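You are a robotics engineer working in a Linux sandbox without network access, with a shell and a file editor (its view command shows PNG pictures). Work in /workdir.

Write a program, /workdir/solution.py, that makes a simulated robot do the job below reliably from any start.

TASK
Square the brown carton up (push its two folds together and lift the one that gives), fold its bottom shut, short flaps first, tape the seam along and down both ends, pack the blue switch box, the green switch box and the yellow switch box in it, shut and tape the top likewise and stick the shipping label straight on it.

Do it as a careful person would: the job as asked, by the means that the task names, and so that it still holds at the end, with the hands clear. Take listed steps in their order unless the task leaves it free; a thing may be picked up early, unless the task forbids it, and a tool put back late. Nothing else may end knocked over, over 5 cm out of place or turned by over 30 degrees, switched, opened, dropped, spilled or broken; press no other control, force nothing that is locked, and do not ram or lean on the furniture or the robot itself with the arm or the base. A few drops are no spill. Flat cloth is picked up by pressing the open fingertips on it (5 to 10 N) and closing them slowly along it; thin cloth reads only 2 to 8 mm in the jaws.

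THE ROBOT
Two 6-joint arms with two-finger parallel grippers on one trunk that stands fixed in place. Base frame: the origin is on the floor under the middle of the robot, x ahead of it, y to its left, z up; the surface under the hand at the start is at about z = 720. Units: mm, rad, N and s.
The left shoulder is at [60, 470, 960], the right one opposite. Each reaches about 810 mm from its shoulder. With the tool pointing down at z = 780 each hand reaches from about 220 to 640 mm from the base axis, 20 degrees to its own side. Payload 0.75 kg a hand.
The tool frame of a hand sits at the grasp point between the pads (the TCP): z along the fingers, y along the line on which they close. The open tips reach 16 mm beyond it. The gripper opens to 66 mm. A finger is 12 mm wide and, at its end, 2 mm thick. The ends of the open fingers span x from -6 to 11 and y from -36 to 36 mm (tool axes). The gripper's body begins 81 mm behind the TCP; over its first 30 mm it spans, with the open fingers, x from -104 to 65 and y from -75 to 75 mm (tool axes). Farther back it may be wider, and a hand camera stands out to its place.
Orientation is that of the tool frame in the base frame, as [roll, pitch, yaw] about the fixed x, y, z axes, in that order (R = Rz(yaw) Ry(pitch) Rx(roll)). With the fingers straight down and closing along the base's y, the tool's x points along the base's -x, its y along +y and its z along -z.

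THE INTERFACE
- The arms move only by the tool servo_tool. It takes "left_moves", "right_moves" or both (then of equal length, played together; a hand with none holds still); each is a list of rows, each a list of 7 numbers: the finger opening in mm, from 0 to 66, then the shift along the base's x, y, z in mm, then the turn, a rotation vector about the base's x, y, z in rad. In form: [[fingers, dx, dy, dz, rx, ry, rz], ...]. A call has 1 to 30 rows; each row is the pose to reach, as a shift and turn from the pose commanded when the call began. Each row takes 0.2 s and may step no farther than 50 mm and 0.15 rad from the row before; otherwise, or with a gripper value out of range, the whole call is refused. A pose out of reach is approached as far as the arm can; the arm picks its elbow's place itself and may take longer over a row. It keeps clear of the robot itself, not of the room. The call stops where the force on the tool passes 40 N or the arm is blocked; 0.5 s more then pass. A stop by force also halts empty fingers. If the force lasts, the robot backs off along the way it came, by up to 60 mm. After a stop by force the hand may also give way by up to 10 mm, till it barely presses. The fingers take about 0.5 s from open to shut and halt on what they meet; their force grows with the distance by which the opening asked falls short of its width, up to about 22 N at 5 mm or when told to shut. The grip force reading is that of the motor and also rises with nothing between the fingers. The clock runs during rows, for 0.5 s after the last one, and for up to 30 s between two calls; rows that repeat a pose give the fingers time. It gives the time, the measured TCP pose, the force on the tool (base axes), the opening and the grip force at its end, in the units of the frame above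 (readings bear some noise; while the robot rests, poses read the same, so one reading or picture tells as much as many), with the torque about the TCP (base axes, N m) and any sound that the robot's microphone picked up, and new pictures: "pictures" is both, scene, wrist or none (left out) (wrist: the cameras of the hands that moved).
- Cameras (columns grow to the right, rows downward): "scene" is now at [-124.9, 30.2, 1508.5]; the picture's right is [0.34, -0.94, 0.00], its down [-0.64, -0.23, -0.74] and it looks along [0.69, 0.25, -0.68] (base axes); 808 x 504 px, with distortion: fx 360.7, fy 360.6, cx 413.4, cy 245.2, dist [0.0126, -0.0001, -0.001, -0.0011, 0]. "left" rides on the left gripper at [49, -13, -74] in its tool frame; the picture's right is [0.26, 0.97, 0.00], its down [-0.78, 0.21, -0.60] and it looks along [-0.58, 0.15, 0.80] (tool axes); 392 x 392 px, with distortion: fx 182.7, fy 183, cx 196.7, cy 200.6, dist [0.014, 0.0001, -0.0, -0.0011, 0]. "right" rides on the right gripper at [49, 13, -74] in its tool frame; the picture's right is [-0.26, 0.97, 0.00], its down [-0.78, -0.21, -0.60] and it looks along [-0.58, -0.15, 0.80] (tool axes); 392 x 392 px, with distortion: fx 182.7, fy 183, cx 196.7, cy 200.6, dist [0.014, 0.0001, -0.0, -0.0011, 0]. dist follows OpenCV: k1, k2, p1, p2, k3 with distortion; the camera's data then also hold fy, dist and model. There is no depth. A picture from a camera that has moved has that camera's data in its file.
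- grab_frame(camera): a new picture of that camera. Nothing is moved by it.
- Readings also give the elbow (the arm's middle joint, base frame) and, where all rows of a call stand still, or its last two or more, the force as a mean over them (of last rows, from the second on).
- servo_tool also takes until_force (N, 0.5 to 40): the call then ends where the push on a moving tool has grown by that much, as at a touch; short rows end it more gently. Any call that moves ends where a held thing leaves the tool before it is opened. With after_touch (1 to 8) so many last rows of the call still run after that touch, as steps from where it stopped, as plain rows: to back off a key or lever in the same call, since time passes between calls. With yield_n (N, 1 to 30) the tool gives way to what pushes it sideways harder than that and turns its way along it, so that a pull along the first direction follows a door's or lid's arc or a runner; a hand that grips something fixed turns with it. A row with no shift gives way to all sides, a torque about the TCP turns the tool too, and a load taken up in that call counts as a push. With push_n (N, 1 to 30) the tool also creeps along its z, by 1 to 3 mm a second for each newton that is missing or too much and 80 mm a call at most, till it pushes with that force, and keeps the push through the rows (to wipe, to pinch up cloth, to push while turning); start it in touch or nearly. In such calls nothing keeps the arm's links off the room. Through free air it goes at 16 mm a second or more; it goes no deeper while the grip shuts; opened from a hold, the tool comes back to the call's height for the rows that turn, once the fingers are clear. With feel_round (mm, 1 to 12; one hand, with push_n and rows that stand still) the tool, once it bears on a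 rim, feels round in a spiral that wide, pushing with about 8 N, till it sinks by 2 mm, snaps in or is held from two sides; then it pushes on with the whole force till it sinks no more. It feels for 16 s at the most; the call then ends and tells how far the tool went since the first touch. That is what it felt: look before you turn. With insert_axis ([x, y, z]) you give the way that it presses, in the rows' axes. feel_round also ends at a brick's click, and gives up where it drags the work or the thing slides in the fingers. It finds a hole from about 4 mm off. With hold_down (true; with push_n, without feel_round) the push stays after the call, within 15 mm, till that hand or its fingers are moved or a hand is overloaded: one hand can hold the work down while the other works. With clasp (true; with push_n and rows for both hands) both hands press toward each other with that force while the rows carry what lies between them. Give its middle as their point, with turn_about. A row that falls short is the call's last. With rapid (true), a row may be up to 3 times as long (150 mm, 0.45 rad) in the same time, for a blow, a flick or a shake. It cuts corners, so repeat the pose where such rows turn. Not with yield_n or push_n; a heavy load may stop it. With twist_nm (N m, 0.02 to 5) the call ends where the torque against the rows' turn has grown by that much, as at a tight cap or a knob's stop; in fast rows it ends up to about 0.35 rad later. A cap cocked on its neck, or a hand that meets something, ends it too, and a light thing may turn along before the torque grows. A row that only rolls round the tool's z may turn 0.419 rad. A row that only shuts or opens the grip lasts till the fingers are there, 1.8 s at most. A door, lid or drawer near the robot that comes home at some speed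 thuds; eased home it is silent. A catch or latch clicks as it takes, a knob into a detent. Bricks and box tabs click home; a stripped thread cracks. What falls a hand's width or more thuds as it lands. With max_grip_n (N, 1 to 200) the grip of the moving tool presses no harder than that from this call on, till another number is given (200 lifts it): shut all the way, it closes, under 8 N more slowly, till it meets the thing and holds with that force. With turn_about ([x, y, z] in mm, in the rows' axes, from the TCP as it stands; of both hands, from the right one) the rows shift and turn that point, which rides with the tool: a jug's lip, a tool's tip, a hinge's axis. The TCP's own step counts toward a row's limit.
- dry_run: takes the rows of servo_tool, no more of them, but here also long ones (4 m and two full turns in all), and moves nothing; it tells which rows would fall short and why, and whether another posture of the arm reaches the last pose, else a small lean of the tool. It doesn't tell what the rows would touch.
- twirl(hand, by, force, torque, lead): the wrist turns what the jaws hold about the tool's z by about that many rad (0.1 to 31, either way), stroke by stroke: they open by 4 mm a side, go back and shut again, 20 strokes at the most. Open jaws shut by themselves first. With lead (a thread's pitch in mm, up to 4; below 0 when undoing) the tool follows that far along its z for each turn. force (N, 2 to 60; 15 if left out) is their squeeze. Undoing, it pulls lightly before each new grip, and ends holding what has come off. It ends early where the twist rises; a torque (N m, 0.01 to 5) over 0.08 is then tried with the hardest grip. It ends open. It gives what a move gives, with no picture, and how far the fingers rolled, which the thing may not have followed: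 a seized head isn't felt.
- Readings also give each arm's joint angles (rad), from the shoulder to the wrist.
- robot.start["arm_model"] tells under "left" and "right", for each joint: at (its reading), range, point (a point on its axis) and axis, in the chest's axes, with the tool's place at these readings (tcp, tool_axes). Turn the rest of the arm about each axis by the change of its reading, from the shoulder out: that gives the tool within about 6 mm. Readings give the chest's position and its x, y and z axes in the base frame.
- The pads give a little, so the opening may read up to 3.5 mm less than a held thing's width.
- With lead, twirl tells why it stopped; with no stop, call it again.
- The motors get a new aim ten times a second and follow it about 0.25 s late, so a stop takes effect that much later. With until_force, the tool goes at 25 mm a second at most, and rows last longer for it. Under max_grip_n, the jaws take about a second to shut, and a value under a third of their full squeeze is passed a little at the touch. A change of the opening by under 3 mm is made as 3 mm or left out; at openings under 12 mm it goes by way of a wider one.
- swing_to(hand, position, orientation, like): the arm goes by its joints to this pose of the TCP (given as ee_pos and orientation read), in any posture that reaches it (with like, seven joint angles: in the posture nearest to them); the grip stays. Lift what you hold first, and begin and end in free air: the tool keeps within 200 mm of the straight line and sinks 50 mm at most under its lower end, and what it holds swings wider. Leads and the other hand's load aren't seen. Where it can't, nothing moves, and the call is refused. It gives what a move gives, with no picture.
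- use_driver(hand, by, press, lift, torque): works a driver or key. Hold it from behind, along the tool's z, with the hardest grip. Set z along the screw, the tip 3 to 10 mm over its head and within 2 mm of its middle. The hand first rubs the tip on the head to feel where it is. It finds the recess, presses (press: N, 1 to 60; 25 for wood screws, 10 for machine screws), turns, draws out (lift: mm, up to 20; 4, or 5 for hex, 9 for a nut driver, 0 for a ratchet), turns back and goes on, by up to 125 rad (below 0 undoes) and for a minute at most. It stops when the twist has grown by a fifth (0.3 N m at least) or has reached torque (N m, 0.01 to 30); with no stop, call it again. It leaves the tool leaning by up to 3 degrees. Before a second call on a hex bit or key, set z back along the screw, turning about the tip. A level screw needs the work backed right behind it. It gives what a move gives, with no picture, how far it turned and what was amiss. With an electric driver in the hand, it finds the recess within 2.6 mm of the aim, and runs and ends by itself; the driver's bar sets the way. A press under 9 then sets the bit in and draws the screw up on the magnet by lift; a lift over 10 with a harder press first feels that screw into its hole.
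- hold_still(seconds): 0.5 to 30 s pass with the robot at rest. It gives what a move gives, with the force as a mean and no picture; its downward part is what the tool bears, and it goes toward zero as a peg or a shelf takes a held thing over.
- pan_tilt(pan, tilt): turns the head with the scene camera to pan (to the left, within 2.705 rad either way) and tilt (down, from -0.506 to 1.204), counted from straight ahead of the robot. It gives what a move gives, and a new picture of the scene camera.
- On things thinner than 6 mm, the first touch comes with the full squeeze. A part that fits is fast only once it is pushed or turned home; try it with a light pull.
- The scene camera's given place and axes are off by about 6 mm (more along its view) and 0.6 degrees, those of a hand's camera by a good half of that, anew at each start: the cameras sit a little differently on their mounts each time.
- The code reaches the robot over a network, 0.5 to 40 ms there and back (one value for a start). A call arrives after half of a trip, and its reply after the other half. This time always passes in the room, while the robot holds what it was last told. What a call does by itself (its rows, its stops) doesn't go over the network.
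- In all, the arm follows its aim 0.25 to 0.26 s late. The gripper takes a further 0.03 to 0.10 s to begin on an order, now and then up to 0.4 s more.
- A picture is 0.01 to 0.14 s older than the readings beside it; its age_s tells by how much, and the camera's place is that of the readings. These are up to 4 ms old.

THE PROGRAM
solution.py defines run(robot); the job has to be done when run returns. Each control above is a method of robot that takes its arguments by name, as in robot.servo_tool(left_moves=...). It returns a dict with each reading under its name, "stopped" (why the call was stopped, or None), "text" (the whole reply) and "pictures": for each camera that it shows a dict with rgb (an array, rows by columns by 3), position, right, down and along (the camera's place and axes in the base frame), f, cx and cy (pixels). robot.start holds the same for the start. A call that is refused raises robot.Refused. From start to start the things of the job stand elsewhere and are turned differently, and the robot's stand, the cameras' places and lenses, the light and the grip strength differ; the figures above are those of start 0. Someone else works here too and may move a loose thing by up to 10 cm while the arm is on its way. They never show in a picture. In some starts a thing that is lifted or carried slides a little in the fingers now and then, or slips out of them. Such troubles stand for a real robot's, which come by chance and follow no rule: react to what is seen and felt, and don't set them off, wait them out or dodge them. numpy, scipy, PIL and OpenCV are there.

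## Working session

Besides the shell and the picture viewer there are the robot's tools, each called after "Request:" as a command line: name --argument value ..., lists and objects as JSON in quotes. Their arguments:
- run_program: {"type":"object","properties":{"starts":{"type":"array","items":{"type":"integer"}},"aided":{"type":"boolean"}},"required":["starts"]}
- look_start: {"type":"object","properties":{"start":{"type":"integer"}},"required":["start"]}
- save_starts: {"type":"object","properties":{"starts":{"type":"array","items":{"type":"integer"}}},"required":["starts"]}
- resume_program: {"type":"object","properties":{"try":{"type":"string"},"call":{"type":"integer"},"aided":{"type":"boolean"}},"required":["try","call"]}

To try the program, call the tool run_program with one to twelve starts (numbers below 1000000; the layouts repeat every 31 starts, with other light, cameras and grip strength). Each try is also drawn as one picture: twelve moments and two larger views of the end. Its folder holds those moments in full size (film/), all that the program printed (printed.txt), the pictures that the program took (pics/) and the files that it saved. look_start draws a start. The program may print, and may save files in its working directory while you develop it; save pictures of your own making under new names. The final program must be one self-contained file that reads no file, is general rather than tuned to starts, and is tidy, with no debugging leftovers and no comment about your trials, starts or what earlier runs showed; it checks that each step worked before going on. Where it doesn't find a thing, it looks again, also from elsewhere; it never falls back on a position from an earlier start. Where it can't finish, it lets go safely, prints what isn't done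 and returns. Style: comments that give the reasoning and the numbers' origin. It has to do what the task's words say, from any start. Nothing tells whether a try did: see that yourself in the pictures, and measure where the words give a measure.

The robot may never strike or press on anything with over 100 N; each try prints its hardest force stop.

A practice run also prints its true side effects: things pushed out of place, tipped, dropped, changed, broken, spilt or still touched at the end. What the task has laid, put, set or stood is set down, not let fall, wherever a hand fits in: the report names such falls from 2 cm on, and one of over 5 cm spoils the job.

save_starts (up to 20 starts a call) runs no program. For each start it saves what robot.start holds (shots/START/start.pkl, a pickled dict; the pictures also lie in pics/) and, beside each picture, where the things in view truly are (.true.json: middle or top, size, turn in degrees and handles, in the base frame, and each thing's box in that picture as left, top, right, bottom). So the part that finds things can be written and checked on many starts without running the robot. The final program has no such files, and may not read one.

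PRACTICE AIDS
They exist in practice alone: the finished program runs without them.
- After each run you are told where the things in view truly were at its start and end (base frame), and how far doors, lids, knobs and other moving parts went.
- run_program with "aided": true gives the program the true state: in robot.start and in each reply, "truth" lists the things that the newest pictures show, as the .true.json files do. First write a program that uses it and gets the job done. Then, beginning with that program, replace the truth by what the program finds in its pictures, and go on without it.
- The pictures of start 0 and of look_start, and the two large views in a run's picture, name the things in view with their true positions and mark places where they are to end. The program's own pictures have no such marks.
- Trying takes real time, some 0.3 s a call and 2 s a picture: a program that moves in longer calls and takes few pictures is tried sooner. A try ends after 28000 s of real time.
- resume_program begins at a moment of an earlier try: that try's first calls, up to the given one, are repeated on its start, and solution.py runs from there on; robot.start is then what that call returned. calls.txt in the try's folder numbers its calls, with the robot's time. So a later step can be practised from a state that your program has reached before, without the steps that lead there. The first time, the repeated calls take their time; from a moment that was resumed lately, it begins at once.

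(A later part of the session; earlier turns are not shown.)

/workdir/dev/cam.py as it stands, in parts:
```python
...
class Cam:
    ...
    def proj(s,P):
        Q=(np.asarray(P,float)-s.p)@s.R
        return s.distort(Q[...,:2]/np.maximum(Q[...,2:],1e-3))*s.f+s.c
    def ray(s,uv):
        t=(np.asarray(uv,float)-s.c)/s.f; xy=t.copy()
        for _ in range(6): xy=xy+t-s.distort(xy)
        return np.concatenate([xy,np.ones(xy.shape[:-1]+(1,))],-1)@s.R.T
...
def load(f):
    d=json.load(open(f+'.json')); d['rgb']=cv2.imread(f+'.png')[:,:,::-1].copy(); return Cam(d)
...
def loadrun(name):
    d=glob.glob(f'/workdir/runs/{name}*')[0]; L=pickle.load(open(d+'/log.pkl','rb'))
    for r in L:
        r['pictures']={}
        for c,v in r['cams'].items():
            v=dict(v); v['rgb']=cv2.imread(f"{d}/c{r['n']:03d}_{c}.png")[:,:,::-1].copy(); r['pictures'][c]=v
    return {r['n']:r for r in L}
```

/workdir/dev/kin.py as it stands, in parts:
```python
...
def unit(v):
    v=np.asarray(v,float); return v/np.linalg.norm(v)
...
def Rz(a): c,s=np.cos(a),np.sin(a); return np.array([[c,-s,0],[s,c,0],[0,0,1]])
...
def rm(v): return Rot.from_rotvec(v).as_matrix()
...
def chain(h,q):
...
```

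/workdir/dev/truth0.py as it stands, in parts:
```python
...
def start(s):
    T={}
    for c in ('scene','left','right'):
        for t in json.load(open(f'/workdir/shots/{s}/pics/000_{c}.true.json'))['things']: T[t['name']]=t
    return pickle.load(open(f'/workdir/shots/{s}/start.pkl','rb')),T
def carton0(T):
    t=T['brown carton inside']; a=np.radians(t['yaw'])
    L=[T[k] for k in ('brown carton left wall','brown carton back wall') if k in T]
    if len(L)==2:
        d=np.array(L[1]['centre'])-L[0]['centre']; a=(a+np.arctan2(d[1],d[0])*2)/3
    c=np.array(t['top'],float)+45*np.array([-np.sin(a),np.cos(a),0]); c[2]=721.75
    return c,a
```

```bash
cd /workdir/dev; cat > fit.py <<'E'
from cam import *
HUES={'carton':((0.22,0.37),0.13),'blue':((-0.42,-0.48),0.3),'green':((-0.8,0.6),0.4),'yellow':((0.2,1.4),0.55),'red':((0.95,0.12),0.35),'roll':((0.42,0.68),0.2)}
def chroma(rgb):
    L=np.log(rgb.astype(np.float32)+8); return np.stack([L[...,0]-L[...,1],L[...,1]-L[...,2]],-1)
def score(cam,name):
    if not hasattr(cam,'maps'): cam.maps={}; cam.ch=chroma(cv2.GaussianBlur(cam.rgb,(0,0),0.6)); cam.lum=cam.rgb.max(2).astype(np.float32)
    if name not in cam.maps:
        c,w=HUES[name]; d=cam.ch-np.float32(c)
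        if name=='yellow': d[...,1]=np.minimum(d[...,1],0); d[...,0]*=2.5
        cam.maps[name]=np.clip(1.2-np.linalg.norm(d,axis=-1)/(2*w),0,1).astype(np.float32)
    return cam.maps[name]
def sample(im,uv): return cv2.remap(im,uv[...,0].astype(np.float32),uv[...,1].astype(np.float32),cv2.INTER_LINEAR,borderMode=cv2.BORDER_REPLICATE)
# solids: arrays C (n,3), A (n,3,3) columns scaled by half sizes
EDG=[(k,i,j,si,sj) for k,i,j in((0,1,2),(1,2,0),(2,0,1)) for si in(-1,1) for sj in(-1,1)]
def hits(C,A,o,D):
    """distance along each ray to each solid (inf where missed)"""
    Ai=np.linalg.inv(A); ol=np.einsum('nij,nj->ni',Ai,o-C); dl=np.einsum('nij,mj->mni',Ai,D)
    dl=np.where(np.abs(dl)<1e-12,1e-12,dl); t1=(-1-ol)/dl; t2=(1-ol)/dl
    a=np.minimum(t1,t2).max(-1); b=np.maximum(t1,t2).min(-1)
    return np.where((a<b)&(a>0),a,np.inf)
def outline(C,A,cam,step=8,margin=2.5):
    idx=[];loc=[];tan=[]
    for n in range(len(C)):
        e=np.linalg.solve(A[n],cam.p-C[n])
        for k,i,j,si,sj in EDG:
            if (si*e[i]>1)==(sj*e[j]>1): continue
            m=int(2*np.linalg.norm(A[n][:,k])/step)
            if m<1: continue
            l=np.zeros((m,3)); l[:,k]=(np.arange(m)+.5)/m*2-1; l[:,i]=si; l[:,j]=sj
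            idx+=[n]*m; loc.append(l); tan.append(np.tile(unit(A[n][:,k]),(m,1)))
    idx=np.array(idx);loc=np.vstack(loc);tan=np.vstack(tan)
    P=C[idx]+np.einsum('nij,nj->ni',A[idx],loc); uv=cam.proj(P); t=cam.proj(P+tan)-uv; t/=np.linalg.norm(t,axis=1)[:,None]+1e-9
    nr=np.stack([t[:,1],-t[:,0]],1)
    inner=cam.proj(P+0.01*(C[idx]-P))-uv; nr*=-np.sign((inner*nr).sum(1))[:,None]
    H,W=cam.rgb.shape[:2]
    ok=((P-cam.p)@cam.R[:,2]>20)&(uv[:,0]>3)&(uv[:,1]>3)&(uv[:,0]<W-4)&(uv[:,1]<H-4)
    idx,loc,uv,nr=idx[ok],loc[ok],uv[ok],nr[ok]
    if len(idx):
        ok=np.isinf(hits(C,A,cam.p,cam.ray(uv+nr*0.15)).min(1))&np.isinf(hits(C,A,cam.p,cam.ray(uv+nr*margin)).min(1))
        idx,loc,uv,nr=idx[ok],loc[ok],uv[ok],nr[ok]
    return idx,loc,uv,nr
def find_edges(cam,name,uv,nr,reach,dark=0.5):
    S=score(cam,name); ts=np.arange(-reach-3,reach+3.01,0.5); pts=uv[:,None]+nr[:,None]*ts[None,:,None]
    prof=sample(S,pts); lum=sample(cam.lum,pts)
    H,W=S.shape; inside=(pts[...,0]>0)&(pts[...,1]>0)&(pts[...,0]<W-1)&(pts[...,1]<H-1)
    k=np.array([.4,.6,.8,1,1,1,0,-1,-1,-1,-.8,-.6,-.4],np.float32)/4.8
    g=cv2.filter2D(prof,-1,k[None])[:,6:-6]
    g=g*(lum[:,12:]>np.maximum(dark*lum[:,:-12],45))*inside[:,12:]*inside[:,:-12]
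    t=ts[6:-6]; j=np.argmax(g*(1-0.4*(t/reach)**2),1); i=np.arange(len(j)); jj=np.clip(j,1,len(t)-2)
    a,b,c=g[i,jj-1],g[i,jj],g[i,jj+1]
    sub=np.clip(0.5*(a-c)/np.minimum(a-2*b+c,-1e-6),-1,1)
    return t[jj]+0.5*sub,(b>0.25)&(j==jj)&(a>0)&(c>0)
def fit(build,x0,sig,reaches=(24,16,10,6,4,3,3),xp=None,step=8):
    """build(x) -> list of (cam,name,C,A)"""
    x=np.array(x0,float); sig=np.array(sig,float); xp=x.copy() if xp is None else xp
    for reach in reaches:
        M=[]; 
        for cam,name,C,A in build(x):
            idx,loc,uv,nr=outline(C,A,cam,step)
            if len(idx)==0: M.append(None); continue
            d,ok=find_edges(cam,name,uv,nr,reach); M.append((idx[ok],loc[ok],(uv+nr*d[:,None])[ok],nr[ok],uv[~ok]))
        def res(x):
            return np.concatenate([np.zeros(0)]+[((cam.proj(C[m[0]]+np.einsum('nij,nj->ni',A[m[0]],m[1]))-m[2])*m[3]).sum(1) for (cam,name,C,A),m in zip(build(x),M) if m is not None])
        r0=res(x); J=np.stack([(res(x+np.eye(len(x))[i]*sig[i]*1e-3)-r0)*1e3 for i in range(len(x))],1)
        s=max(reach/5,0.6); u=np.zeros(len(x)); up=(x-xp)/sig
        for it in range(8):
            r=r0+J@u; w=1/(1+(r/(s*(3 if it<2 else 1.5)))**2)**2/(s*s*4)
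            Hm=J.T@(J*w[:,None])+np.eye(len(x)); u=-np.linalg.solve(Hm,J.T@(w*r0)+up)
        x=x+u*sig
    return x,dict(r=r0+J@u,M=M,sd=np.sqrt(np.diag(np.linalg.inv(Hm)))*sig,cov=np.linalg.inv(Hm)*np.outer(sig,sig))
def moved(cam,dp,dr):
    c=Cam.__new__(Cam); c.__dict__.update(cam.__dict__); c.p=cam.p+dp; c.R=rm(dr)@cam.R; return c
TH=3.5
def carton(p,R,al=np.radians(2),flaps=np.zeros(8),inset=3.,fl=80.):
    """walls front,left,back,right; flaps bottom f,l,b,r then top f,l,b,r"""
    d=np.array([np.cos(al),0,np.sin(al)]); nl=np.array([np.sin(al),0,-np.cos(al)]); X=np.array([1.,0,0]); Y=np.array([0,1.,0]); Z=np.array([0,0,1.])
    o=(Z-nl)*TH/2*np.cos(al)
    walls=[(np.zeros(3),X,Z,110,51),(-110*X+80*d+o,d,nl,80,47),(160*d+o,X,-Z,110,51),(110*X+80*d,d,-nl,80,47)]
    C=[];A=[]
    for c,t,n,w,hh in walls: C.append(c); A.append(np.column_stack([t*w,Y*(hh-0.5),n*TH/2]))
    for e,sg in enumerate((-1,1)):
        for k,(c,t,n,w,hh) in enumerate(walls):
            a=flaps[4*e+k]; u=sg*Y*np.cos(a)+n*np.sin(a); m=n*np.cos(a)-sg*Y*np.sin(a)
            C.append(c+sg*hh*Y+u*fl/2); A.append(np.column_stack([t*(w-inset),u*fl/2,m*TH/2]))
    return p+np.array(C)@R.T,R@np.array(A)
def block(c,yaw,size): return np.array([c],float),(Rz(yaw)*np.array(size)/2)[None]
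def draw(cam,items,info=None,sc=2):
    im=cv2.resize(cam.rgb[:,:,::-1],None,fx=sc,fy=sc,interpolation=cv2.INTER_CUBIC)
    for c,name,C,A in items:
        for u in outline(C,A,c,4)[2]: cv2.circle(im,tuple(np.round((u+.5)*sc-.5).astype(int)),0,(255,0,255),-1)
    if info:
        for m in info['M']:
            if m is not None:
                for u in m[2]: cv2.circle(im,tuple(np.round((u+.5)*sc-.5).astype(int)),1,(0,255,0),-1)
    return im
E
cat > study.py <<'E'
from fit import *; from truth0 import *
np.set_printoptions(suppress=True,precision=2,linewidth=200)
out={}
for s in (15,1,26):
    d,T=start(s); c0,a=carton0(T); L=loadrun(f'006_start{s}/'); ims=[]
    objs=[('carton',*carton(c0,Rz(a)))]+[(n,*block(T[n+' switch box']['centre'],np.radians(T[n+' switch box']['yaw']),(115,52,46))) for n in('blue','green','yellow')]
    out[s]=[]
    for n,r in L.items():
        for h,pd in r['pictures'].items():
            cam=Cam(pd); score(cam,'carton')
            build=lambda x:[(moved(cam,x[:3],x[3:]),*o) for o in objs]
            x,info=fit(build,np.zeros(6),[10,10,10,.05,.05,.05])
            rr=info['r']; good=(np.abs(rr)<1).sum()
            if s==1: print(s,n,h,x[:3],np.degrees(x[3:]),good,len(rr),info['sd'][:3],np.degrees(info['sd'][3:]))
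            if h!='scene': ims.append(draw(cam,build(x),info,1)); out[s].append((n,h,x,info['cov'],good/len(rr),r[h+'_joint angles'],r[h+'_ee_pos'],r[h+'_orientation'],cam.p,cam.R,r[h+'_ft_force'],r['cmd'][h]))
    if s==1: cv2.imwrite('../v/a.png',np.vstack([np.hstack(ims[i:i+16:4]) for i in (0,2,22,24)]))
pickle.dump(out,open('study.pkl','wb'))
E
time python3 study.py
```

```text
Traceback (most recent call last):
  File "/workdir/dev/study.py", line 5, in <module>
    d,T=start(s); c0,a=carton0(T); L=loadrun(f'006_start{s}/'); ims=[]
                                     ~~~~~~~^^^^^^^^^^^^^^^^^^
  File "/workdir/dev/cam.py", line 37, in loadrun
    d=glob.glob(f'/workdir/runs/{name}*')[0]; L=pickle.load(open(d+'/log.pkl','rb'))
                                                            ~~~~^^^^^^^^^^^^^^^^^^^
NotADirectoryError: [Errno 20] Not a directory: '/workdir/runs/006_start15/state_007.pkl/log.pkl'

real	0m0.848s
user	0m0.727s
sys	0m0.160s
```

```bash
cd /workdir/dev; sed -i "s#d=glob.glob(f'/workdir/runs/{name}\*')\[0\]#d=sorted(glob.glob(f'/workdir/runs/{name}*'))[0]#" cam.py; sed -i "s#006_start{s}/#006_start{s}#" study.py; time python3 study.py
```

```text
1 1 scene [-5.61 10.57 -2.88] [-0.22 -0.54  0.25] 296 318 [3.55 4.02 3.21] [0.21 0.28 0.15]
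1 3 right [-6.33 10.78  2.01] [-0.71 -2.87 -2.3 ] 109 109 [1.64 2.16 1.85] [0.31 0.32 0.16]
1 4 right [-9.82  7.92  3.06] [ 0.25 -3.   -2.12] 138 139 [1.96 3.43 2.03] [0.35 0.36 0.19]
1 5 right [-9.39  8.51  1.68] [-0.28 -3.48 -1.93] 153 162 [1.37 1.55 1.07] [0.15 0.26 0.13]
1 6 right [-7.58  6.41  5.2 ] [-0.35 -2.64 -2.01] 180 199 [1.26 1.28 1.02] [0.14 0.24 0.09]
1 7 right [-6.17  8.89  9.15] [-0.97 -2.28 -2.54] 163 181 [2.55 2.24 2.34] [0.24 0.4  0.14]
1 8 right [-7.23  5.51  4.77] [-0.29 -2.06 -2.22] 121 122 [1.37 2.8  1.06] [0.36 0.26 0.12]
1 9 right [-8.25  6.95  4.34] [ 0.2  -2.14 -1.99] 116 119 [0.93 2.88 1.06] [0.36 0.21 0.16]
1 10 right [-8.77  7.65  4.7 ] [ 0.43 -1.97 -2.04] 114 122 [0.97 2.57 1.16] [0.29 0.21 0.2 ]
1 11 right [-5.24 11.14  3.67] [ 0.2  -2.07 -2.5 ] 183 189 [2.11 1.06 1.62] [0.13 0.37 0.11]
1 12 right [-1.61  9.4   4.64] [-0.32 -1.95 -2.57] 117 118 [3.78 1.44 1.12] [0.24 0.64 0.12]
1 13 right [-7.14 -0.74  4.77] [-0.87 -0.57 -2.04] 132 135 [0.98 2.4  2.38] [0.37 0.26 0.15]
1 14 right [-4.75  1.85  6.39] [-0.77 -1.83 -2.24] 137 146 [3.49 1.11 1.53] [0.18 0.6  0.1 ]
1 15 right [-3.34  2.94  7.95] [-1.67 -2.07 -2.1 ] 156 171 [2.93 1.35 1.54] [0.21 0.45 0.09]
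1 16 right [-4.66  2.47  6.2 ] [-1.56 -2.02 -2.37] 141 150 [2.98 1.23 0.81] [0.18 0.48 0.09]
1 17 right [-4.31  0.97  6.55] [-1.11 -2.48 -2.12] 168 179 [2.09 0.98 0.63] [0.15 0.35 0.08]
1 18 right [-3.69  2.23  6.59] [-1.17 -3.11 -1.8 ] 135 139 [2.22 1.61 0.96] [0.22 0.36 0.1 ]
1 19 right [-2.52  3.58  7.41] [-1.13 -2.56 -2.51] 182 195 [4.04 2.43 1.32] [0.28 0.53 0.1 ]
1 20 right [-1.77 -2.29  7.89] [-1.41 -2.33 -2.33] 160 174 [1.94 1.2  2.03] [0.22 0.38 0.09]
1 21 right [ 1.97 -4.92  6.27] [-0.76 -1.72 -2.28] 135 141 [4.5  1.65 2.52] [0.27 0.63 0.13]
1 22 right [-1.11 -6.11  5.52] [-0.66 -0.93 -2.35] 149 158 [3.22 0.89 1.22] [0.18 0.49 0.12]
1 23 right [-0.3  -2.21  6.06] [-0.1  -1.22 -2.02] 134 141 [2.33 0.95 0.89] [0.16 0.41 0.1 ]
1 24 right [-4.34  2.64 10.09] [-0.68 -2.41 -2.2 ] 226 236 [2.93 1.82 2.31] [0.26 0.4  0.1 ]
1 26 left [-3.95 -9.7  -4.64] [-1.04 -1.69 -2.26] 138 147 [1.61 0.8  1.24] [0.14 0.31 0.13]
1 27 left [-4.74 -9.46 -5.21] [-0.87 -1.25 -2.35] 162 169 [1.47 0.59 1.16] [0.15 0.29 0.11]
1 28 left [-2.76 -9.33 -4.9 ] [-0.9  -1.32 -2.47] 141 143 [2.05 0.72 1.15] [0.14 0.4  0.11]
1 29 left [-2.96 -9.88 -4.55] [-1.15 -0.69 -2.1 ] 193 198 [1.78 1.16 1.62] [0.16 0.32 0.11]
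1 30 left [-1.85 -8.57 -5.28] [-1.18 -0.54 -2.25] 169 180 [1.61 1.05 1.46] [0.16 0.3  0.11]
1 31 left [-4.24 -7.7  -5.57] [-1.07 -0.66 -2.23] 171 175 [2.14 0.95 1.02] [0.18 0.37 0.09]
1 32 left [-5.89 -6.56 -4.81] [-1.21 -0.57 -2.05] 200 207 [1.99 0.86 0.91] [0.15 0.33 0.09]
1 33 left [-6.   -6.92 -4.1 ] [-1.04 -1.   -2.1 ] 173 181 [1.55 0.68 0.96] [0.14 0.3  0.09]
1 34 left [-5.23 -7.68 -4.81] [-1.13 -0.62 -2.11] 143 151 [1.75 0.76 0.92] [0.16 0.33 0.1 ]
1 35 left [-6.24 -7.38 -2.34] [-0.79 -1.4  -2.16] 142 144 [1.23 0.53 1.16] [0.17 0.27 0.09]
1 36 left [-4.74 -7.87 -3.  ] [-0.7  -1.27 -2.31] 148 151 [1.15 0.46 1.  ] [0.15 0.25 0.09]
1 37 left [-5.83 -7.02 -2.87] [-0.32 -1.24 -2.41] 146 147 [1.26 0.6  1.01] [0.16 0.3  0.11]
1 38 left [-6.2  -6.88 -2.55] [-0.31 -1.17 -2.36] 155 155 [1.25 0.6  0.9 ] [0.14 0.28 0.1 ]
1 39 left [-6.35 -5.75 -3.05] [-0.6  -1.06 -2.13] 141 141 [1.15 0.46 0.85] [0.11 0.29 0.12]
1 40 left [-4.84 -8.55 -3.83] [-0.81 -0.92 -2.22] 186 193 [2.39 0.84 1.01] [0.14 0.39 0.1 ]
1 41 left [-1.86 -9.36 -5.47] [-1.11 -1.28 -2.24] 145 148 [1.74 1.31 2.14] [0.16 0.38 0.15]
1 42 left [ 0.64 -9.06 -3.64] [-0.81 -1.95 -2.03] 153 160 [1.12 0.99 1.4 ] [0.17 0.27 0.1 ]
1 43 left [ 1.35 -7.98 -2.15] [-0.84 -1.07 -2.31] 126 132 [1.12 1.49 2.9 ] [0.19 0.43 0.13]
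1 44 left [ 0.84 -8.23 -3.75] [-0.97 -0.71 -2.19] 139 146 [2.65 1.12 3.53] [0.16 0.68 0.14]
1 45 left [-0.03 -6.08 -5.17] [-1.31 -0.73 -2.09] 157 167 [3.97 1.4  3.67] [0.19 0.71 0.12]
1 46 left [ 2.54 -5.28 -2.51] [-0.77 -1.85 -1.75] 115 118 [1.06 1.6  0.76] [0.21 0.23 0.1 ]
1 47 left [ 2.51 -5.34 -0.31] [-0.34 -1.71 -2.03] 158 164 [0.97 1.38 1.05] [0.14 0.22 0.12]
1 48 scene [-5.89 10.63 -3.36] [-0.23 -0.58  0.26] 286 313 [3.64 3.99 3.25] [0.21 0.29 0.15]
real	0m28.757s
user	0m28.390s
sys	0m0.316s
```

View /workdir/v/a.png

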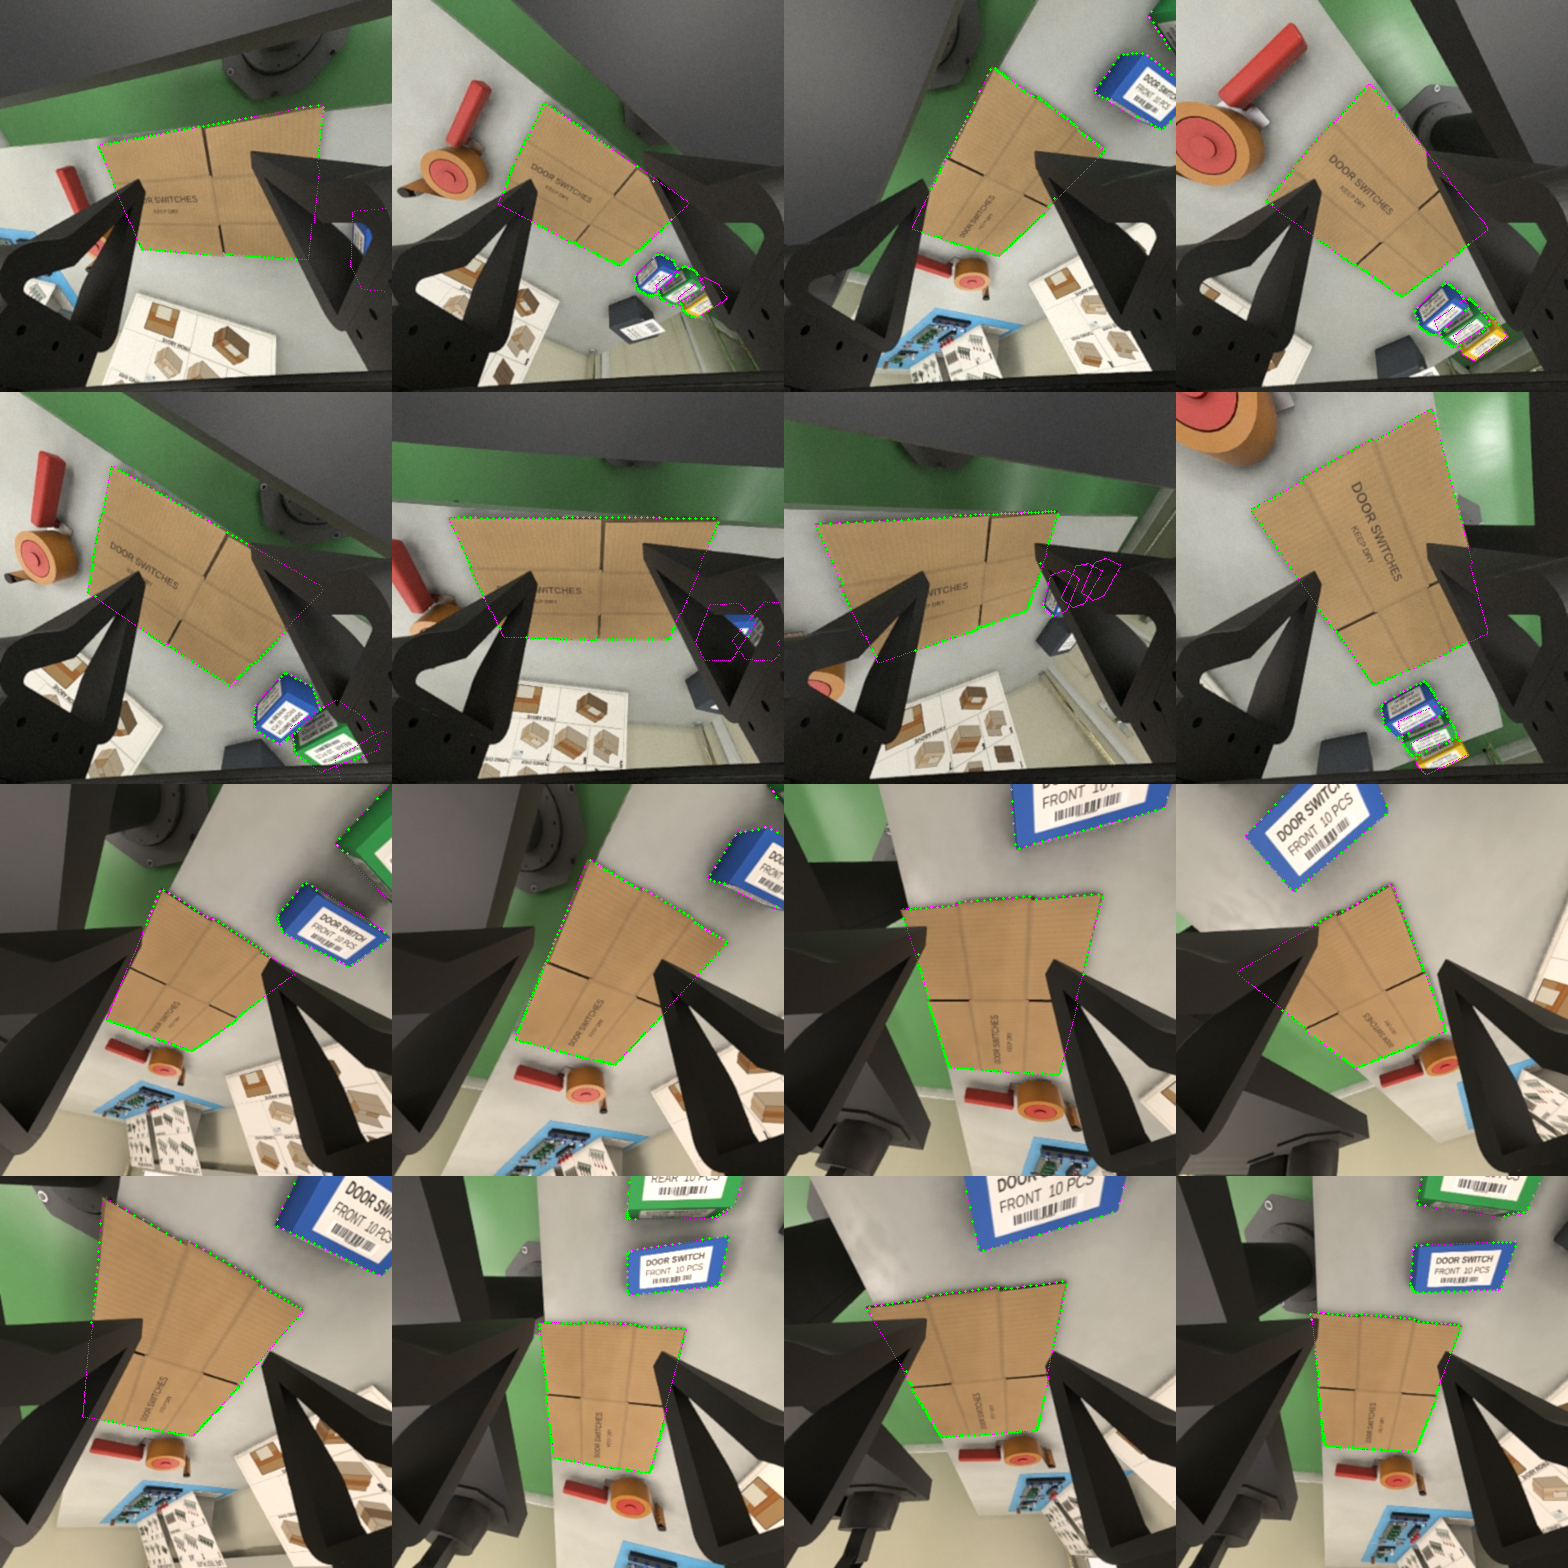

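```bash
cd /workdir/dev; cat > study2.py <<'E'
from fit import *
np.set_printoptions(suppress=True,precision=2,linewidth=200)
out=pickle.load(open('study.pkl','rb'))
def skew(v): return np.array([[0,-v[2],v[1]],[v[2],0,-v[0]],[-v[1],v[0],0]])
def grav(h,q):
    p,R,P,A=chain(h,q); m=[(0.8,P[1]+(P[2]-P[1])*0.7,1),(0.75,P[2]+(P[3]-P[2])*0.6,2),(1.0,P[3]+R[:,2]*90-R[:,0]*10,5)]
    return np.array([sum(np.cross(c-P[j],[0,0,-9.81*mm])@A[j] for mm,c,l in m if l>=j) for j in range(6)])/1000
for s in out:
  for h in ('left','right'):
    D=[o for o in out[s] if o[1]==h and o[4]>0.8]
    print(s,h,len(D))
    for mode in ('off','off+cam','off+cam+base','off+cam+grav','off+cam+dir','off+cam+grav+dir','rigid+tool'):
        Js=[];ys=[];raw=[]
        for n,_,x,cov,g,q,p,o,cp,cR,F,cmd in D:
            q=q6(q); _,R,P,A=chain(h,q); Jq=np.vstack([np.cross(A,cp-P).T,A.T])
            Jc=np.block([[R,np.zeros((3,3))],[np.zeros((3,3)),R]])
            Jb=np.block([[np.eye(3),-skew(cp-[400,-150,730])],[np.zeros((3,3)),np.eye(3)]])
            cols=[Jq*0.03,Jb*[1,1,.5,.001,.001,.005]] if 'off' in mode else [Jb*[20,20,20,.05,.05,.05],Jc*[20,20,20,.05,.05,.05]]
            if 'cam' in mode: cols.append(Jc*[2,2,2,.005,.005,.005])
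            if 'base' in mode: cols.append(Jb*[10,10,10,.02,.02,.02])
            if 'grav' in mode: cols.append(Jq*grav(h,q)*0.01)
            if 'dir' in mode: cols.append(Jq*np.tanh((ik(h,*cmd,q)-q)/0.004)*0.01)
            Wt=np.linalg.cholesky(np.linalg.inv(cov)).T
            Js.append(Wt@np.hstack(cols)); ys.append(Wt@x); raw.append((np.hstack(cols),x))
        J=np.vstack(Js);y=np.concatenate(ys); u=np.linalg.solve(J.T@J+np.eye(J.shape[1]),J.T@y)
        e=np.array([x-c@u for c,x in raw])
        print('  %-18s chi %.2f'%(mode,np.sqrt(np.mean((y-J@u)**2))),e[:,:3].std(0),np.degrees(e[:,3:].std(0)),'off',np.degrees(u[:6]*.03),'cam',u[12:15]*2,np.degrees(u[15:18]*.005),np.degrees(u[18:]*.01))
E
python3 study2.py | cut -c1-260
```

```text
15 left 20
  off                chi 3.90 [1.18 1.37 1.84] [0.18 0.45 0.13] off [ 0.99  0.48 -0.22 -3.73  1.32 -4.35] cam [] [] []
  off+cam            chi 1.40 [1.17 0.88 1.88] [0.15 0.28 0.14] off [ 0.75  0.45 -0.28 -3.38  1.64 -4.28] cam [ 1.14 -0.67  0.6 ] [0.1  0.47 0.12] []
  off+cam+base       chi 1.28 [1.32 1.   1.88] [0.14 0.32 0.13] off [ 0.71 -0.6  -0.03 -3.39  1.73 -4.24] cam [ 2.16 -0.69  2.63] [0.09 0.18 0.12] [ 0.07 -0.18 -0.54  0.53  0.2  -0.12]
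  off+cam+grav       chi 1.39 [1.18 0.88 1.87] [0.15 0.28 0.14] off [ 0.76  0.5  -0.2  -3.38  1.7  -4.28] cam [ 1.06 -0.61  1.39] [0.11 0.44 0.11] [ 0.   -0.01 -0.03  0.24  0.11  0.25]
  off+cam+dir        chi 1.32 [1.31 0.9  1.84] [0.15 0.3  0.13] off [ 0.76  0.52 -0.35 -3.4   1.66 -4.21] cam [ 1.63 -0.71  0.34] [0.12 0.43 0.12] [ 0.05 -0.02 -0.01  0.01  0.01  0.01]
  off+cam+grav+dir   chi 1.32 [1.33 0.89 1.83] [0.14 0.3  0.13] off [ 0.77  0.71 -0.48 -3.41  1.68 -4.21] cam [ 1.6  -0.65  0.64] [0.12 0.4  0.11] [ 0.   -0.02  0.01  0.12 -0.    0.15  0.05 -0.02 -0.01  0.02  0.01  0.02]
  rigid+tool         chi 10.28 [3.04 1.97 7.97] [0.28 0.48 0.48] off [ 0.85  1.25  0.3   2.02 -2.11 -0.97] cam [] [] []
15 right 22
  off                chi 2.22 [1.85 1.1  1.49] [0.13 0.24 0.11] off [ 2.1   0.63 -0.62 -3.92 -2.3  -3.89] cam [] [] []
  off+cam            chi 1.36 [1.88 1.21 1.55] [0.15 0.31 0.09] off [ 2.14  0.51 -0.6  -3.99 -2.36 -3.98] cam [-0.46 -1.71 -0.84] [-0.09 -0.13 -0.1 ] []
  off+cam+base       chi 1.34 [1.77 1.22 1.46] [0.17 0.29 0.1 ] off [ 1.43  0.25 -0.53 -4.01 -2.41 -3.99] cam [-0.5  -1.65 -0.19] [-0.06 -0.16 -0.1 ] [-0.6  -0.   -0.04 -0.07  0.16 -0.07]
  off+cam+grav       chi 1.34 [1.87 1.47 1.52] [0.19 0.31 0.09] off [ 2.16  0.02 -0.06 -4.   -2.37 -3.96] cam [-0.48 -1.8  -0.77] [-0.12 -0.11 -0.09] [ 0.    0.03 -0.07  0.37 -0.02  0.72]
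  off+cam+dir        chi 1.33 [1.88 1.18 1.47] [0.15 0.31 0.08] off [ 2.15  0.49 -0.58 -4.   -2.37 -4.01] cam [-0.43 -1.61 -0.96] [-0.06 -0.12 -0.09] [-0.02 -0.02  0.01 -0.02  0.03  0.04]
  off+cam+grav+dir   chi 1.29 [1.88 1.45 1.41] [0.18 0.31 0.08] off [ 2.17 -0.08  0.18 -4.   -2.37 -3.97] cam [-0.47 -1.62 -0.62] [-0.08 -0.11 -0.09] [ 0.    0.03 -0.12  0.44  0.04  0.7  -0.03 -0.03  0.   -0.02  0.01  0.01]
  rigid+tool         chi 19.42 [ 6.22  9.54 12.04] [0.99 0.83 0.69] off [ 1.37 -0.03 -0.47 -0.32 -3.87  2.23] cam [] [] []
1 left 22
  off                chi 4.58 [2.46 2.3  1.43] [0.23 0.31 0.11] off [ 0.14  0.28 -0.22 -0.44 -0.25 -3.95] cam [] [] []
  off+cam            chi 0.85 [0.78 0.4  0.85] [0.08 0.15 0.08] off [ 0.41  0.27 -0.6  -0.46 -0.66 -2.14] cam [-5.06 -3.27  3.54] [ 0.02 -0.26  0.12] []
  off+cam+base       chi 0.82 [0.76 0.39 0.85] [0.08 0.15 0.08] off [ 0.24  0.18 -0.72 -0.48 -0.45 -2.16] cam [-5.28 -3.31  2.47] [ 0.   -0.21  0.12] [-0.14 -0.05 -0.16 -0.1   0.03  0.16]
  off+cam+grav       chi 0.83 [0.77 0.41 0.84] [0.08 0.15 0.08] off [ 0.41  0.25 -1.06 -0.47 -0.68 -2.15] cam [-5.06 -3.27  3.75] [ 0.03 -0.25  0.12] [ 0.   -0.    0.12 -0.04 -0.04  0.1 ]
  off+cam+dir        chi 0.80 [0.74 0.41 0.85] [0.07 0.14 0.07] off [ 0.39  0.19 -0.55 -0.42 -0.64 -2.16] cam [-5.25 -3.32  3.91] [ 0.01 -0.26  0.13] [-0.   -0.02 -0.02  0.04 -0.01  0.  ]
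  off+cam+grav+dir   chi 0.79 [0.75 0.4  0.83] [0.07 0.14 0.07] off [ 0.4   0.27 -1.09 -0.44 -0.67 -2.16] cam [-5.22 -3.28  3.87] [ 0.02 -0.26  0.12] [ 0.   -0.01  0.13 -0.06 -0.1  -0.03  0.   -0.01 -0.02  0.04 -0.02  0.01]
  rigid+tool         chi 3.05 [0.95 0.92 1.65] [0.16 0.26 0.11] off [ 0.26 -0.74 -0.06 -0.39 -0.72  0.01] cam [] [] []
1 right 22
  off                chi 3.23 [3.29 4.19 2.34] [0.52 0.41 0.09] off [ 0.9  -1.06  0.45 -1.46 -1.74  3.31] cam [] [] []
  off+cam            chi 0.82 [1.54 1.47 1.29] [0.2  0.23 0.07] off [ 0.75  0.29 -0.3  -1.4  -1.05  3.15] cam [ 4.19  3.02 -5.99] [ 0.26 -0.12  0.06] []
  off+cam+base       chi 0.76 [1.37 1.41 1.28] [0.19 0.19 0.07] off [ 0.51  0.64 -0.35 -1.38 -1.13  3.12] cam [ 4.14  2.6  -6.2 ] [ 0.18 -0.09  0.06] [-0.16  0.03  0.18  0.03 -0.19 -0.01]
  off+cam+grav       chi 0.76 [1.4  1.42 1.25] [0.19 0.21 0.08] off [ 0.75  0.47 -0.22 -1.39 -1.06  3.16] cam [ 4.34  2.96 -6.84] [ 0.25 -0.14  0.06] [ 0.   -0.01 -0.04 -0.25 -0.21 -0.05]
  off+cam+dir        chi 0.78 [1.48 1.48 1.26] [0.2  0.23 0.07] off [ 0.77  0.28 -0.26 -1.44 -1.2   3.14] cam [ 4.31  2.97 -5.96] [ 0.27 -0.11  0.06] [-0.   -0.02 -0.04 -0.03 -0.14  0.01]
  off+cam+grav+dir   chi 0.73 [1.32 1.42 1.22] [0.19 0.2  0.08] off [ 0.76  0.45 -0.1  -1.42 -1.28  3.12] cam [ 4.52  2.79 -6.87] [ 0.26 -0.14  0.06] [ 0.   -0.01 -0.05 -0.25 -0.22 -0.03  0.01 -0.02 -0.05 -0.02 -0.2   0.02]
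  rigid+tool         chi 6.54 [2.36 2.86 4.55] [0.28 0.29 0.21] off [ 0.74  0.17 -0.27 -0.05 -1.46  0.66] cam [] [] []
26 left 22
  off                chi 1.71 [0.93 0.9  0.83] [0.14 0.13 0.11] off [ 1.33  0.15 -0.32 -2.48 -1.89 -4.27] cam [] [] []
  off+cam            chi 0.96 [0.98 0.96 0.88] [0.1  0.16 0.12] off [ 1.44  0.01 -0.13 -2.44 -2.09 -3.39] cam [ 0.59 -2.51  2.38] [-0.12 -0.27  0.16] []
  off+cam+base       chi 0.94 [1.   1.01 0.87] [0.11 0.16 0.12] off [ 1.13 -0.34 -0.08 -2.47 -2.05 -3.39] cam [ 0.54 -2.57  2.8 ] [-0.15 -0.3   0.16] [-0.31  0.   -0.21  0.08  0.12  0.13]
  off+cam+grav       chi 0.92 [0.97 0.99 0.81] [0.1  0.17 0.12] off [ 1.44 -0.02 -0.63 -2.45 -2.08 -3.42] cam [ 0.81 -2.34  2.12] [-0.1  -0.31  0.15] [ 0.   -0.    0.14  0.17 -0.21 -0.05]
  off+cam+dir        chi 0.91 [0.97 0.94 0.89] [0.1  0.16 0.12] off [ 1.43 -0.02 -0.13 -2.44 -2.07 -3.41] cam [ 0.5  -2.39  2.6 ] [-0.11 -0.27  0.16] [ 0.   -0.01 -0.    0.02 -0.02 -0.01]
  off+cam+grav+dir   chi 0.89 [0.96 0.94 0.83] [0.09 0.17 0.11] off [ 1.43  0.01 -0.41 -2.44 -2.1  -3.43] cam [ 0.79 -2.27  1.87] [-0.1  -0.31  0.15] [ 0.   -0.    0.09  0.09 -0.27 -0.08  0.01 -0.01 -0.    0.02 -0.02  0.01]
  rigid+tool         chi 8.75 [4.42 3.09 6.16] [0.59 0.76 0.45] off [ 1.05 -1.07 -0.86  0.38 -1.94 -0.16] cam [] [] []
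26 right 22
  off                chi 7.79 [1.84 1.61 3.3 ] [0.43 0.61 0.21] off [ 0.4  -0.22  0.89  0.14 -2.18  0.63] cam [] [] []
  off+cam            chi 6.97 [2.15 1.51 3.28] [0.36 0.74 0.21] off [ 0.61 -0.68  0.96 -0.12 -2.33  0.72] cam [0.93 1.84 2.91] [ 0.45 -0.71  0.07] []
  off+cam+base       chi 6.95 [2.2  1.57 3.43] [0.37 0.75 0.23] off [ 0.41 -0.08  0.95 -0.16 -2.5   0.69] cam [1.18 1.86 2.86] [ 0.49 -0.68  0.06] [-0.08  0.1   0.37  0.26 -0.01 -0.03]
  off+cam+grav       chi 6.16 [3.77 2.97 3.75] [0.46 0.9  0.22] off [ 0.68 -3.67 -2.2  -0.18 -2.71  0.79] cam [3.17 2.29 2.76] [ 0.47 -0.77  0.02] [0.   0.19 1.29 1.12 0.11 0.54]
  off+cam+dir        chi 6.64 [2.58 1.37 3.43] [0.37 0.72 0.28] off [ 0.6  -0.84  1.35 -0.16 -2.18  0.21] cam [0.83 1.52 1.35] [ 0.45 -0.52  0.07] [0.12 0.1  0.17 0.09 0.49 0.34]
  off+cam+grav+dir   chi 5.96 [4.04 2.73 3.72] [0.46 0.86 0.26] off [ 0.68 -3.78 -1.6  -0.22 -2.67  0.35] cam [2.54 1.71 2.64] [ 0.44 -0.59  0.03] [0.   0.18 1.19 0.9  0.4  0.87 0.09 0.14 0.12 0.08 0.28 0.28]
  rigid+tool         chi 9.28 [2.9  2.47 4.44] [0.49 0.85 0.23] off [ 0.57  0.88 -0.69  0.98 -0.72  0.59] cam [] [] []
```

```bash
cd /workdir/dev; cat > study3.py <<'E'
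from fit import *
np.set_printoptions(suppress=True,precision=2,linewidth=200)
def grav(h,q):
    p,R,P,A=chain(h,q); m=[(0.8,P[1]+(P[2]-P[1])*0.7,1),(0.75,P[2]+(P[3]-P[2])*0.6,2),(1.0,P[3]+R[:,2]*90-R[:,0]*10,5)]
    return np.array([sum(np.cross(c-P[j],[0,0,-9.81*mm])@A[j] for mm,c,l in m if l>=j) for j in range(6)])/1000
for s in (15,1,26):
  L=pickle.load(open(f'/workdir/runs/006_start{s}/log.pkl','rb'))
  for h in SIDE:
    E=[];S=[];G=[];prev=None
    for r in L:
        q=q6(r[h+'_joint angles']); qc=ik(h,*r['cmd'][h],q)
        if prev is not None and h in r['cams']: E.append(q-qc);S.append(qc-prev);G.append(grav(h,q))
        prev=qc
    E,S,G=map(np.array,(E,S,G)); o=[]
    for j in range(6):
        k=np.abs(S[:,j])>0.04; A=np.stack([np.ones(k.sum()),np.sign(S[k,j]),G[k,j]-G[k,j].mean()],1); c=np.linalg.lstsq(A,E[k,j],rcond=1e-3)[0]
        o.append('%5.1f %5.1f %5.1f (%.1f)'%(*(c*1000),1000*np.std(E[k,j]-A@c)))
    print(s,h[0],' | '.join(o))
    if s==1 and h=='right':
        for e,d in zip(E,S): print(np.round(e*1000),d)
E
python3 study3.py
```

```text
15 l  -4.6  -0.2   0.0 (5.1) |  16.7 -15.3   7.1 (8.5) |  -2.6  -6.1  11.1 (17.9) |   6.2  -9.2 -99.9 (8.0) |   7.5  -9.3 -77.9 (14.0) |  -5.7  -2.9 479.1 (4.5)
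15 r  -3.8  -0.8   0.0 (6.3) |   9.3 -16.8   6.6 (9.4) | -17.0  -6.8 -21.8 (15.4) |  10.4  -8.9 -41.5 (8.1) |  23.5  -8.5 -26.5 (16.5) |  -5.0  -2.8 -29.5 (7.9)
1 l  -4.0   1.3   0.0 (6.5) |   8.9 -13.7   1.9 (9.5) |   8.9  -9.2 -15.4 (18.3) |   3.7  -9.7 -111.8 (7.4) |   4.5  -4.8  -4.4 (16.5) |  -4.6  -1.9 499.0 (7.1)
1 r  -3.5  -0.7   0.0 (5.2) |   5.4 -15.4   5.2 (11.1) | -18.1  -3.2  -0.6 (20.0) |   9.8  -7.8 -30.0 (8.8) |  29.5  -9.2 -24.4 (19.7) |  -5.6  -2.6 141.7 (7.2)
[  4.  -4. -17.  -3.   6.   4.] [ 0.12  0.08  0.08  0.05  0.19 -0.03]
[-4.  6. -3. 10.  7. -8.] [ 0.1  -0.34  0.34 -0.16 -0.11 -0.33]
[ -5. -18.   9.  12.   3.  -1.] [-0.04  0.29 -0.2   0.02  0.09 -0.25]
[-10.   5. -11.  15.  25. -11.] [-0.13 -0.32  0.45  0.01 -0.36 -0.37]
[ -8.   9. -30.  15.  22. -18.] [-0.08 -0.37  0.15  0.07  0.17  0.03]
[ -4. -12.  -5.   9.  19. -11.] [-0.    0.29 -0.09  0.06 -0.31  0.39]
[ -3. -25.  -3.   7.  10. -14.] [ 0.17  0.05  0.05 -0.08 -0.09  0.37]
[-5.  3. -4.  2.  7. -9.] [ 0.07 -0.17  0.1  -0.02 -0.03  0.22]
[  5.   5. -13. -18.  15.   7.] [ 0.03  0.4  -0.68  0.03  0.32  0.89]
[  5. -12.   7. -20.   3.  10.] [-0.28  0.25 -0.3   0.06  0.12 -0.19]
[ -9.  -9. -13.   1.  29.   8.] [-0.3  -0.93  1.44  0.55 -0.74 -1.9 ]
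[ -6.  -8. -10.  28.  32. -13.] [-0.01  0.43 -0.61 -0.61  0.42 -0.33]
[-6. -7. -5. 23. 25. -3.] [-0.04  0.01 -0.1   0.03  0.31 -0.07]
[-4. -3. -9. 18. 25.  0.] [ 0.01  0.2  -0.25  0.06  0.02  0.12]
[-10.   5. -13.  22.  29.   1.] [ 0.04  0.1  -0.1  -0.13  0.01 -0.39]
[-11.  10. -20.  18.  26.  -6.] [ 0.03  0.18 -0.3  -0.16  0.32 -0.05]
[ -6.  46. -83.  12.  64.  -6.] [ 0.02 -0.03 -0.34  0.03  0.2  -0.08]
[  0.  36. -38.   8.  56.  -0.] [-0.23 -0.06  0.45  0.15 -0.45 -0.75]
[  4.  40. -51.   8.  61.  -0.] [-0.05 -0.38  0.34 -0.07 -0.1  -0.1 ]
[  1.  32. -43.   1.  66.   7.] [-0.07 -0.14  0.36  0.27 -0.43 -0.02]
[ -7.   3. -22.  16.  63. -17.] [ 0.27  0.22 -0.14 -0.17 -0.11  0.2 ]
[-10.  16. -21.  21.  21. -19.] [ 0.13 -0.48  0.2  -0.16  0.53  0.97]
26 l  -3.3   0.3   0.0 (5.3) |  12.7 -14.4   5.3 (12.0) |  -1.8  -3.8 -64.1 (22.1) |   0.9  -7.9 -116.9 (6.0) |   6.0   3.3   4.9 (14.5) |  -5.1   0.1 430.3 (6.0)
26 r  -4.3  -1.9   0.0 (4.1) |  16.5 -15.9   9.3 (23.1) | -22.6  -4.0  43.5 (40.1) |  12.0  -6.2 -35.5 (6.5) |  29.7 -12.0 -90.9 (25.6) |  -5.6  -3.6 150.2 (5.9)
```

```bash
cd /workdir/dev; cat >> study3.py <<'E'
print()
for s in (15,1,26):
  L=pickle.load(open(f'/workdir/runs/006_start{s}/log.pkl','rb'))
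  for h in SIDE:
    As=[];ys=[];prev=None;sg=np.zeros(6)
    for r in L:
        q=q6(r[h+'_joint angles']); qc=ik(h,*r['cmd'][h],q); p,R=r['cmd'][h]
        if prev is not None and h in r['cams']:
            Ji=np.linalg.inv(jac(h,q)); S=qc-prev
            A=np.hstack([Ji[:,:3],Ji[:,3:]@R*1e-3,np.diag(np.sign(S))*1e-3,np.diag(grav(h,q))[:,1:5]*1e-3])
            k=np.abs(S)>0.05; As.append(A*k[:,None]); ys.append((q-qc)*k)
        prev=qc
    A=np.vstack(As);y=np.concatenate(ys); c=np.linalg.solve(A.T@A+1e-9*np.eye(A.shape[1]),A.T@y); e=(y-A@c).reshape(-1,6)
    d=pickle.load(open(f'/workdir/shots/{s}/start.pkl','rb'))
    print(s,h[0],'dp',c[:3],'dr',c[3:6],'nominal',1000*rv(Rof(d[h+'_orientation']).T@Rof([np.pi,0,np.pi])),'fr',c[6:12],'g',c[12:],'res',e.std(0)*1000)
E
python3 study3.py | tail -6
```

```text
15 l dp [ 0.8  -0.27  5.92] dr [  9.64 -14.23   1.05] nominal [  8.6  -11.99  -1.64] fr [  0.14 -14.8   -6.44  -3.61  -2.    -2.58] g [2.36 1.21 2.05 8.44] res [1.96 2.16 4.02 1.5  3.4  2.11]
15 r dp [0.92 1.36 8.99] dr [-15.45 -14.72  -0.47] nominal [ -8.63 -11.98   5.64] fr [ -1.02 -10.98  -6.88  -2.99  -3.75  -3.2 ] g [ 2.41  1.69  4.56 11.87] res [2.49 2.69 2.17 1.44 2.56 3.06]
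1 l dp [ 0.71 -1.25  0.66] dr [ 10.4  -13.35   0.71] nominal [  5.6  -14.    -1.63] fr [  1.39 -12.79  -8.39  -5.5    0.11  -2.22] g [ 0.75  2.37 -3.47 51.34] res [ 3.61  6.2  12.19  4.1   8.48  6.34]
1 r dp [ 0.48  1.18 10.46] dr [-16.49 -12.84  -0.71] nominal [-13.61  -8.98   3.65] fr [ -1.01 -10.61  -6.11  -3.06  -3.84  -3.76] g [ 2.1   2.36  1.26 18.61] res [2.26 4.25 6.35 1.73 4.08 3.39]
26 l dp [-0.21  0.93  9.83] dr [  5.86 -18.81   2.44] nominal [  5.61 -18.    -1.64] fr [  0.41 -16.21  -8.65  -2.03  -1.97  -3.14] g [ 3.29  0.14 -6.3  -4.03] res [2.48 5.14 8.93 1.73 4.7  3.2 ]
26 r dp [-0.91  0.48  8.78] dr [-18.39  -6.21  -1.49] nominal [-12.61  -4.96   5.62] fr [ -2.21 -11.7   -6.35  -3.02  -4.4   -2.85] g [ 3.12 -0.45 -8.49 -8.93] res [2.21 3.31 7.04 1.35 5.05 2.92]
```

```bash
cd /workdir/dev; cat > study4.py <<'E'
exec(open('study3.py').read().split('for s in')[0])
for s in (15,1,26):
  L=pickle.load(open(f'/workdir/runs/006_start{s}/log.pkl','rb'))
  for h in SIDE:
    As=[];ys=[];Ts=[]
    for r in L:
        q=q6(r[h+'_joint angles']); qc=ik(h,*r['cmd'][h],q); p,R=r['cmd'][h]
        if h in r['cams'] and q[2]>0.7:
            J=jac(h,q); Ji=np.linalg.inv(J); tau=J.T@np.r_[np.array(r[h+'_ft_force'])/1000,r[h+'_ft_torque']]
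            A=np.hstack([Ji[:,:3],Ji[:,3:]@R*1e-3,np.diag(tau)*1e-3,np.diag(grav(h,q))[:,1:5]*1e-3])
            As.append(A); ys.append((q-qc)); Ts.append(tau)
    A=np.vstack(As);y=np.concatenate(ys); c=np.linalg.solve(A.T@A+1e-9*np.eye(A.shape[1]),A.T@y); e=(y-A@c).reshape(-1,6)
    print(s,h[0],'dp',c[:3],'dr',c[3:6],'mrad/Nm',c[6:12],'g',c[12:],'res',e.std(0)*1000,'tau',np.std(Ts,0))
E
python3 study4.py
```

```text
15 l dp [ 0.69 -0.93  4.61] dr [ 11.24 -14.63   1.22] mrad/Nm [-0.97 -2.01  3.41  5.7   1.7  13.96] g [ 1.52  1.45 20.14 25.55] res [ 2.18 13.19  5.21  3.01  4.2   3.1 ] tau [0.3  0.53 1.3  0.1  0.99 0.02]
15 r dp [2.1  2.12 8.87] dr [-14.97 -15.23   0.68] mrad/Nm [ 3.6   5.52  7.22  5.   -1.99 54.3 ] g [ 1.34  3.04 17.85 26.2 ] res [ 2.92 10.24  3.56  2.94  3.92  4.39] tau [0.2  0.35 1.04 0.12 0.65 0.02]
1 l dp [0.3  2.18 7.75] dr [  5.71 -16.99  -0.32] mrad/Nm [  2.47 -13.11   3.71  15.69  -1.8  -42.36] g [ 3.18 -0.22 16.52 11.43] res [ 2.66 11.16  8.07  4.09  6.38  6.07] tau [0.23 0.49 1.54 0.1  1.14 0.02]
1 r dp [ 1.54  2.38 10.08] dr [-17.31 -13.59   0.29] mrad/Nm [ 6.11 -5.92  6.2  -5.45 -2.35 41.43] g [ 1.05  3.72 15.13 34.3 ] res [ 2.57 10.45  7.89  3.05  5.36  4.92] tau [0.16 0.28 1.03 0.08 0.65 0.02]
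26 l dp [ 1.77 -0.67  7.  ] dr [  5.52 -19.84   0.05] mrad/Nm [ -0.26 -10.7    4.57   6.88  -0.79  31.61] g [ 2.94  2.    8.34 17.64] res [ 3.16 12.63  7.39  1.79  4.2   4.03] tau [0.16 0.32 1.35 0.08 1.01 0.02]
26 r dp [1.92 2.77 7.62] dr [-19.93  -8.5    1.41] mrad/Nm [ 3.16  1.59  8.22  0.39 -3.02 56.02] g [ 1.08  3.54 11.9  23.49] res [ 3.05 11.27  5.77  2.9   4.98  3.9 ] tau [0.26 0.25 0.99 0.12 0.7  0.02]
```

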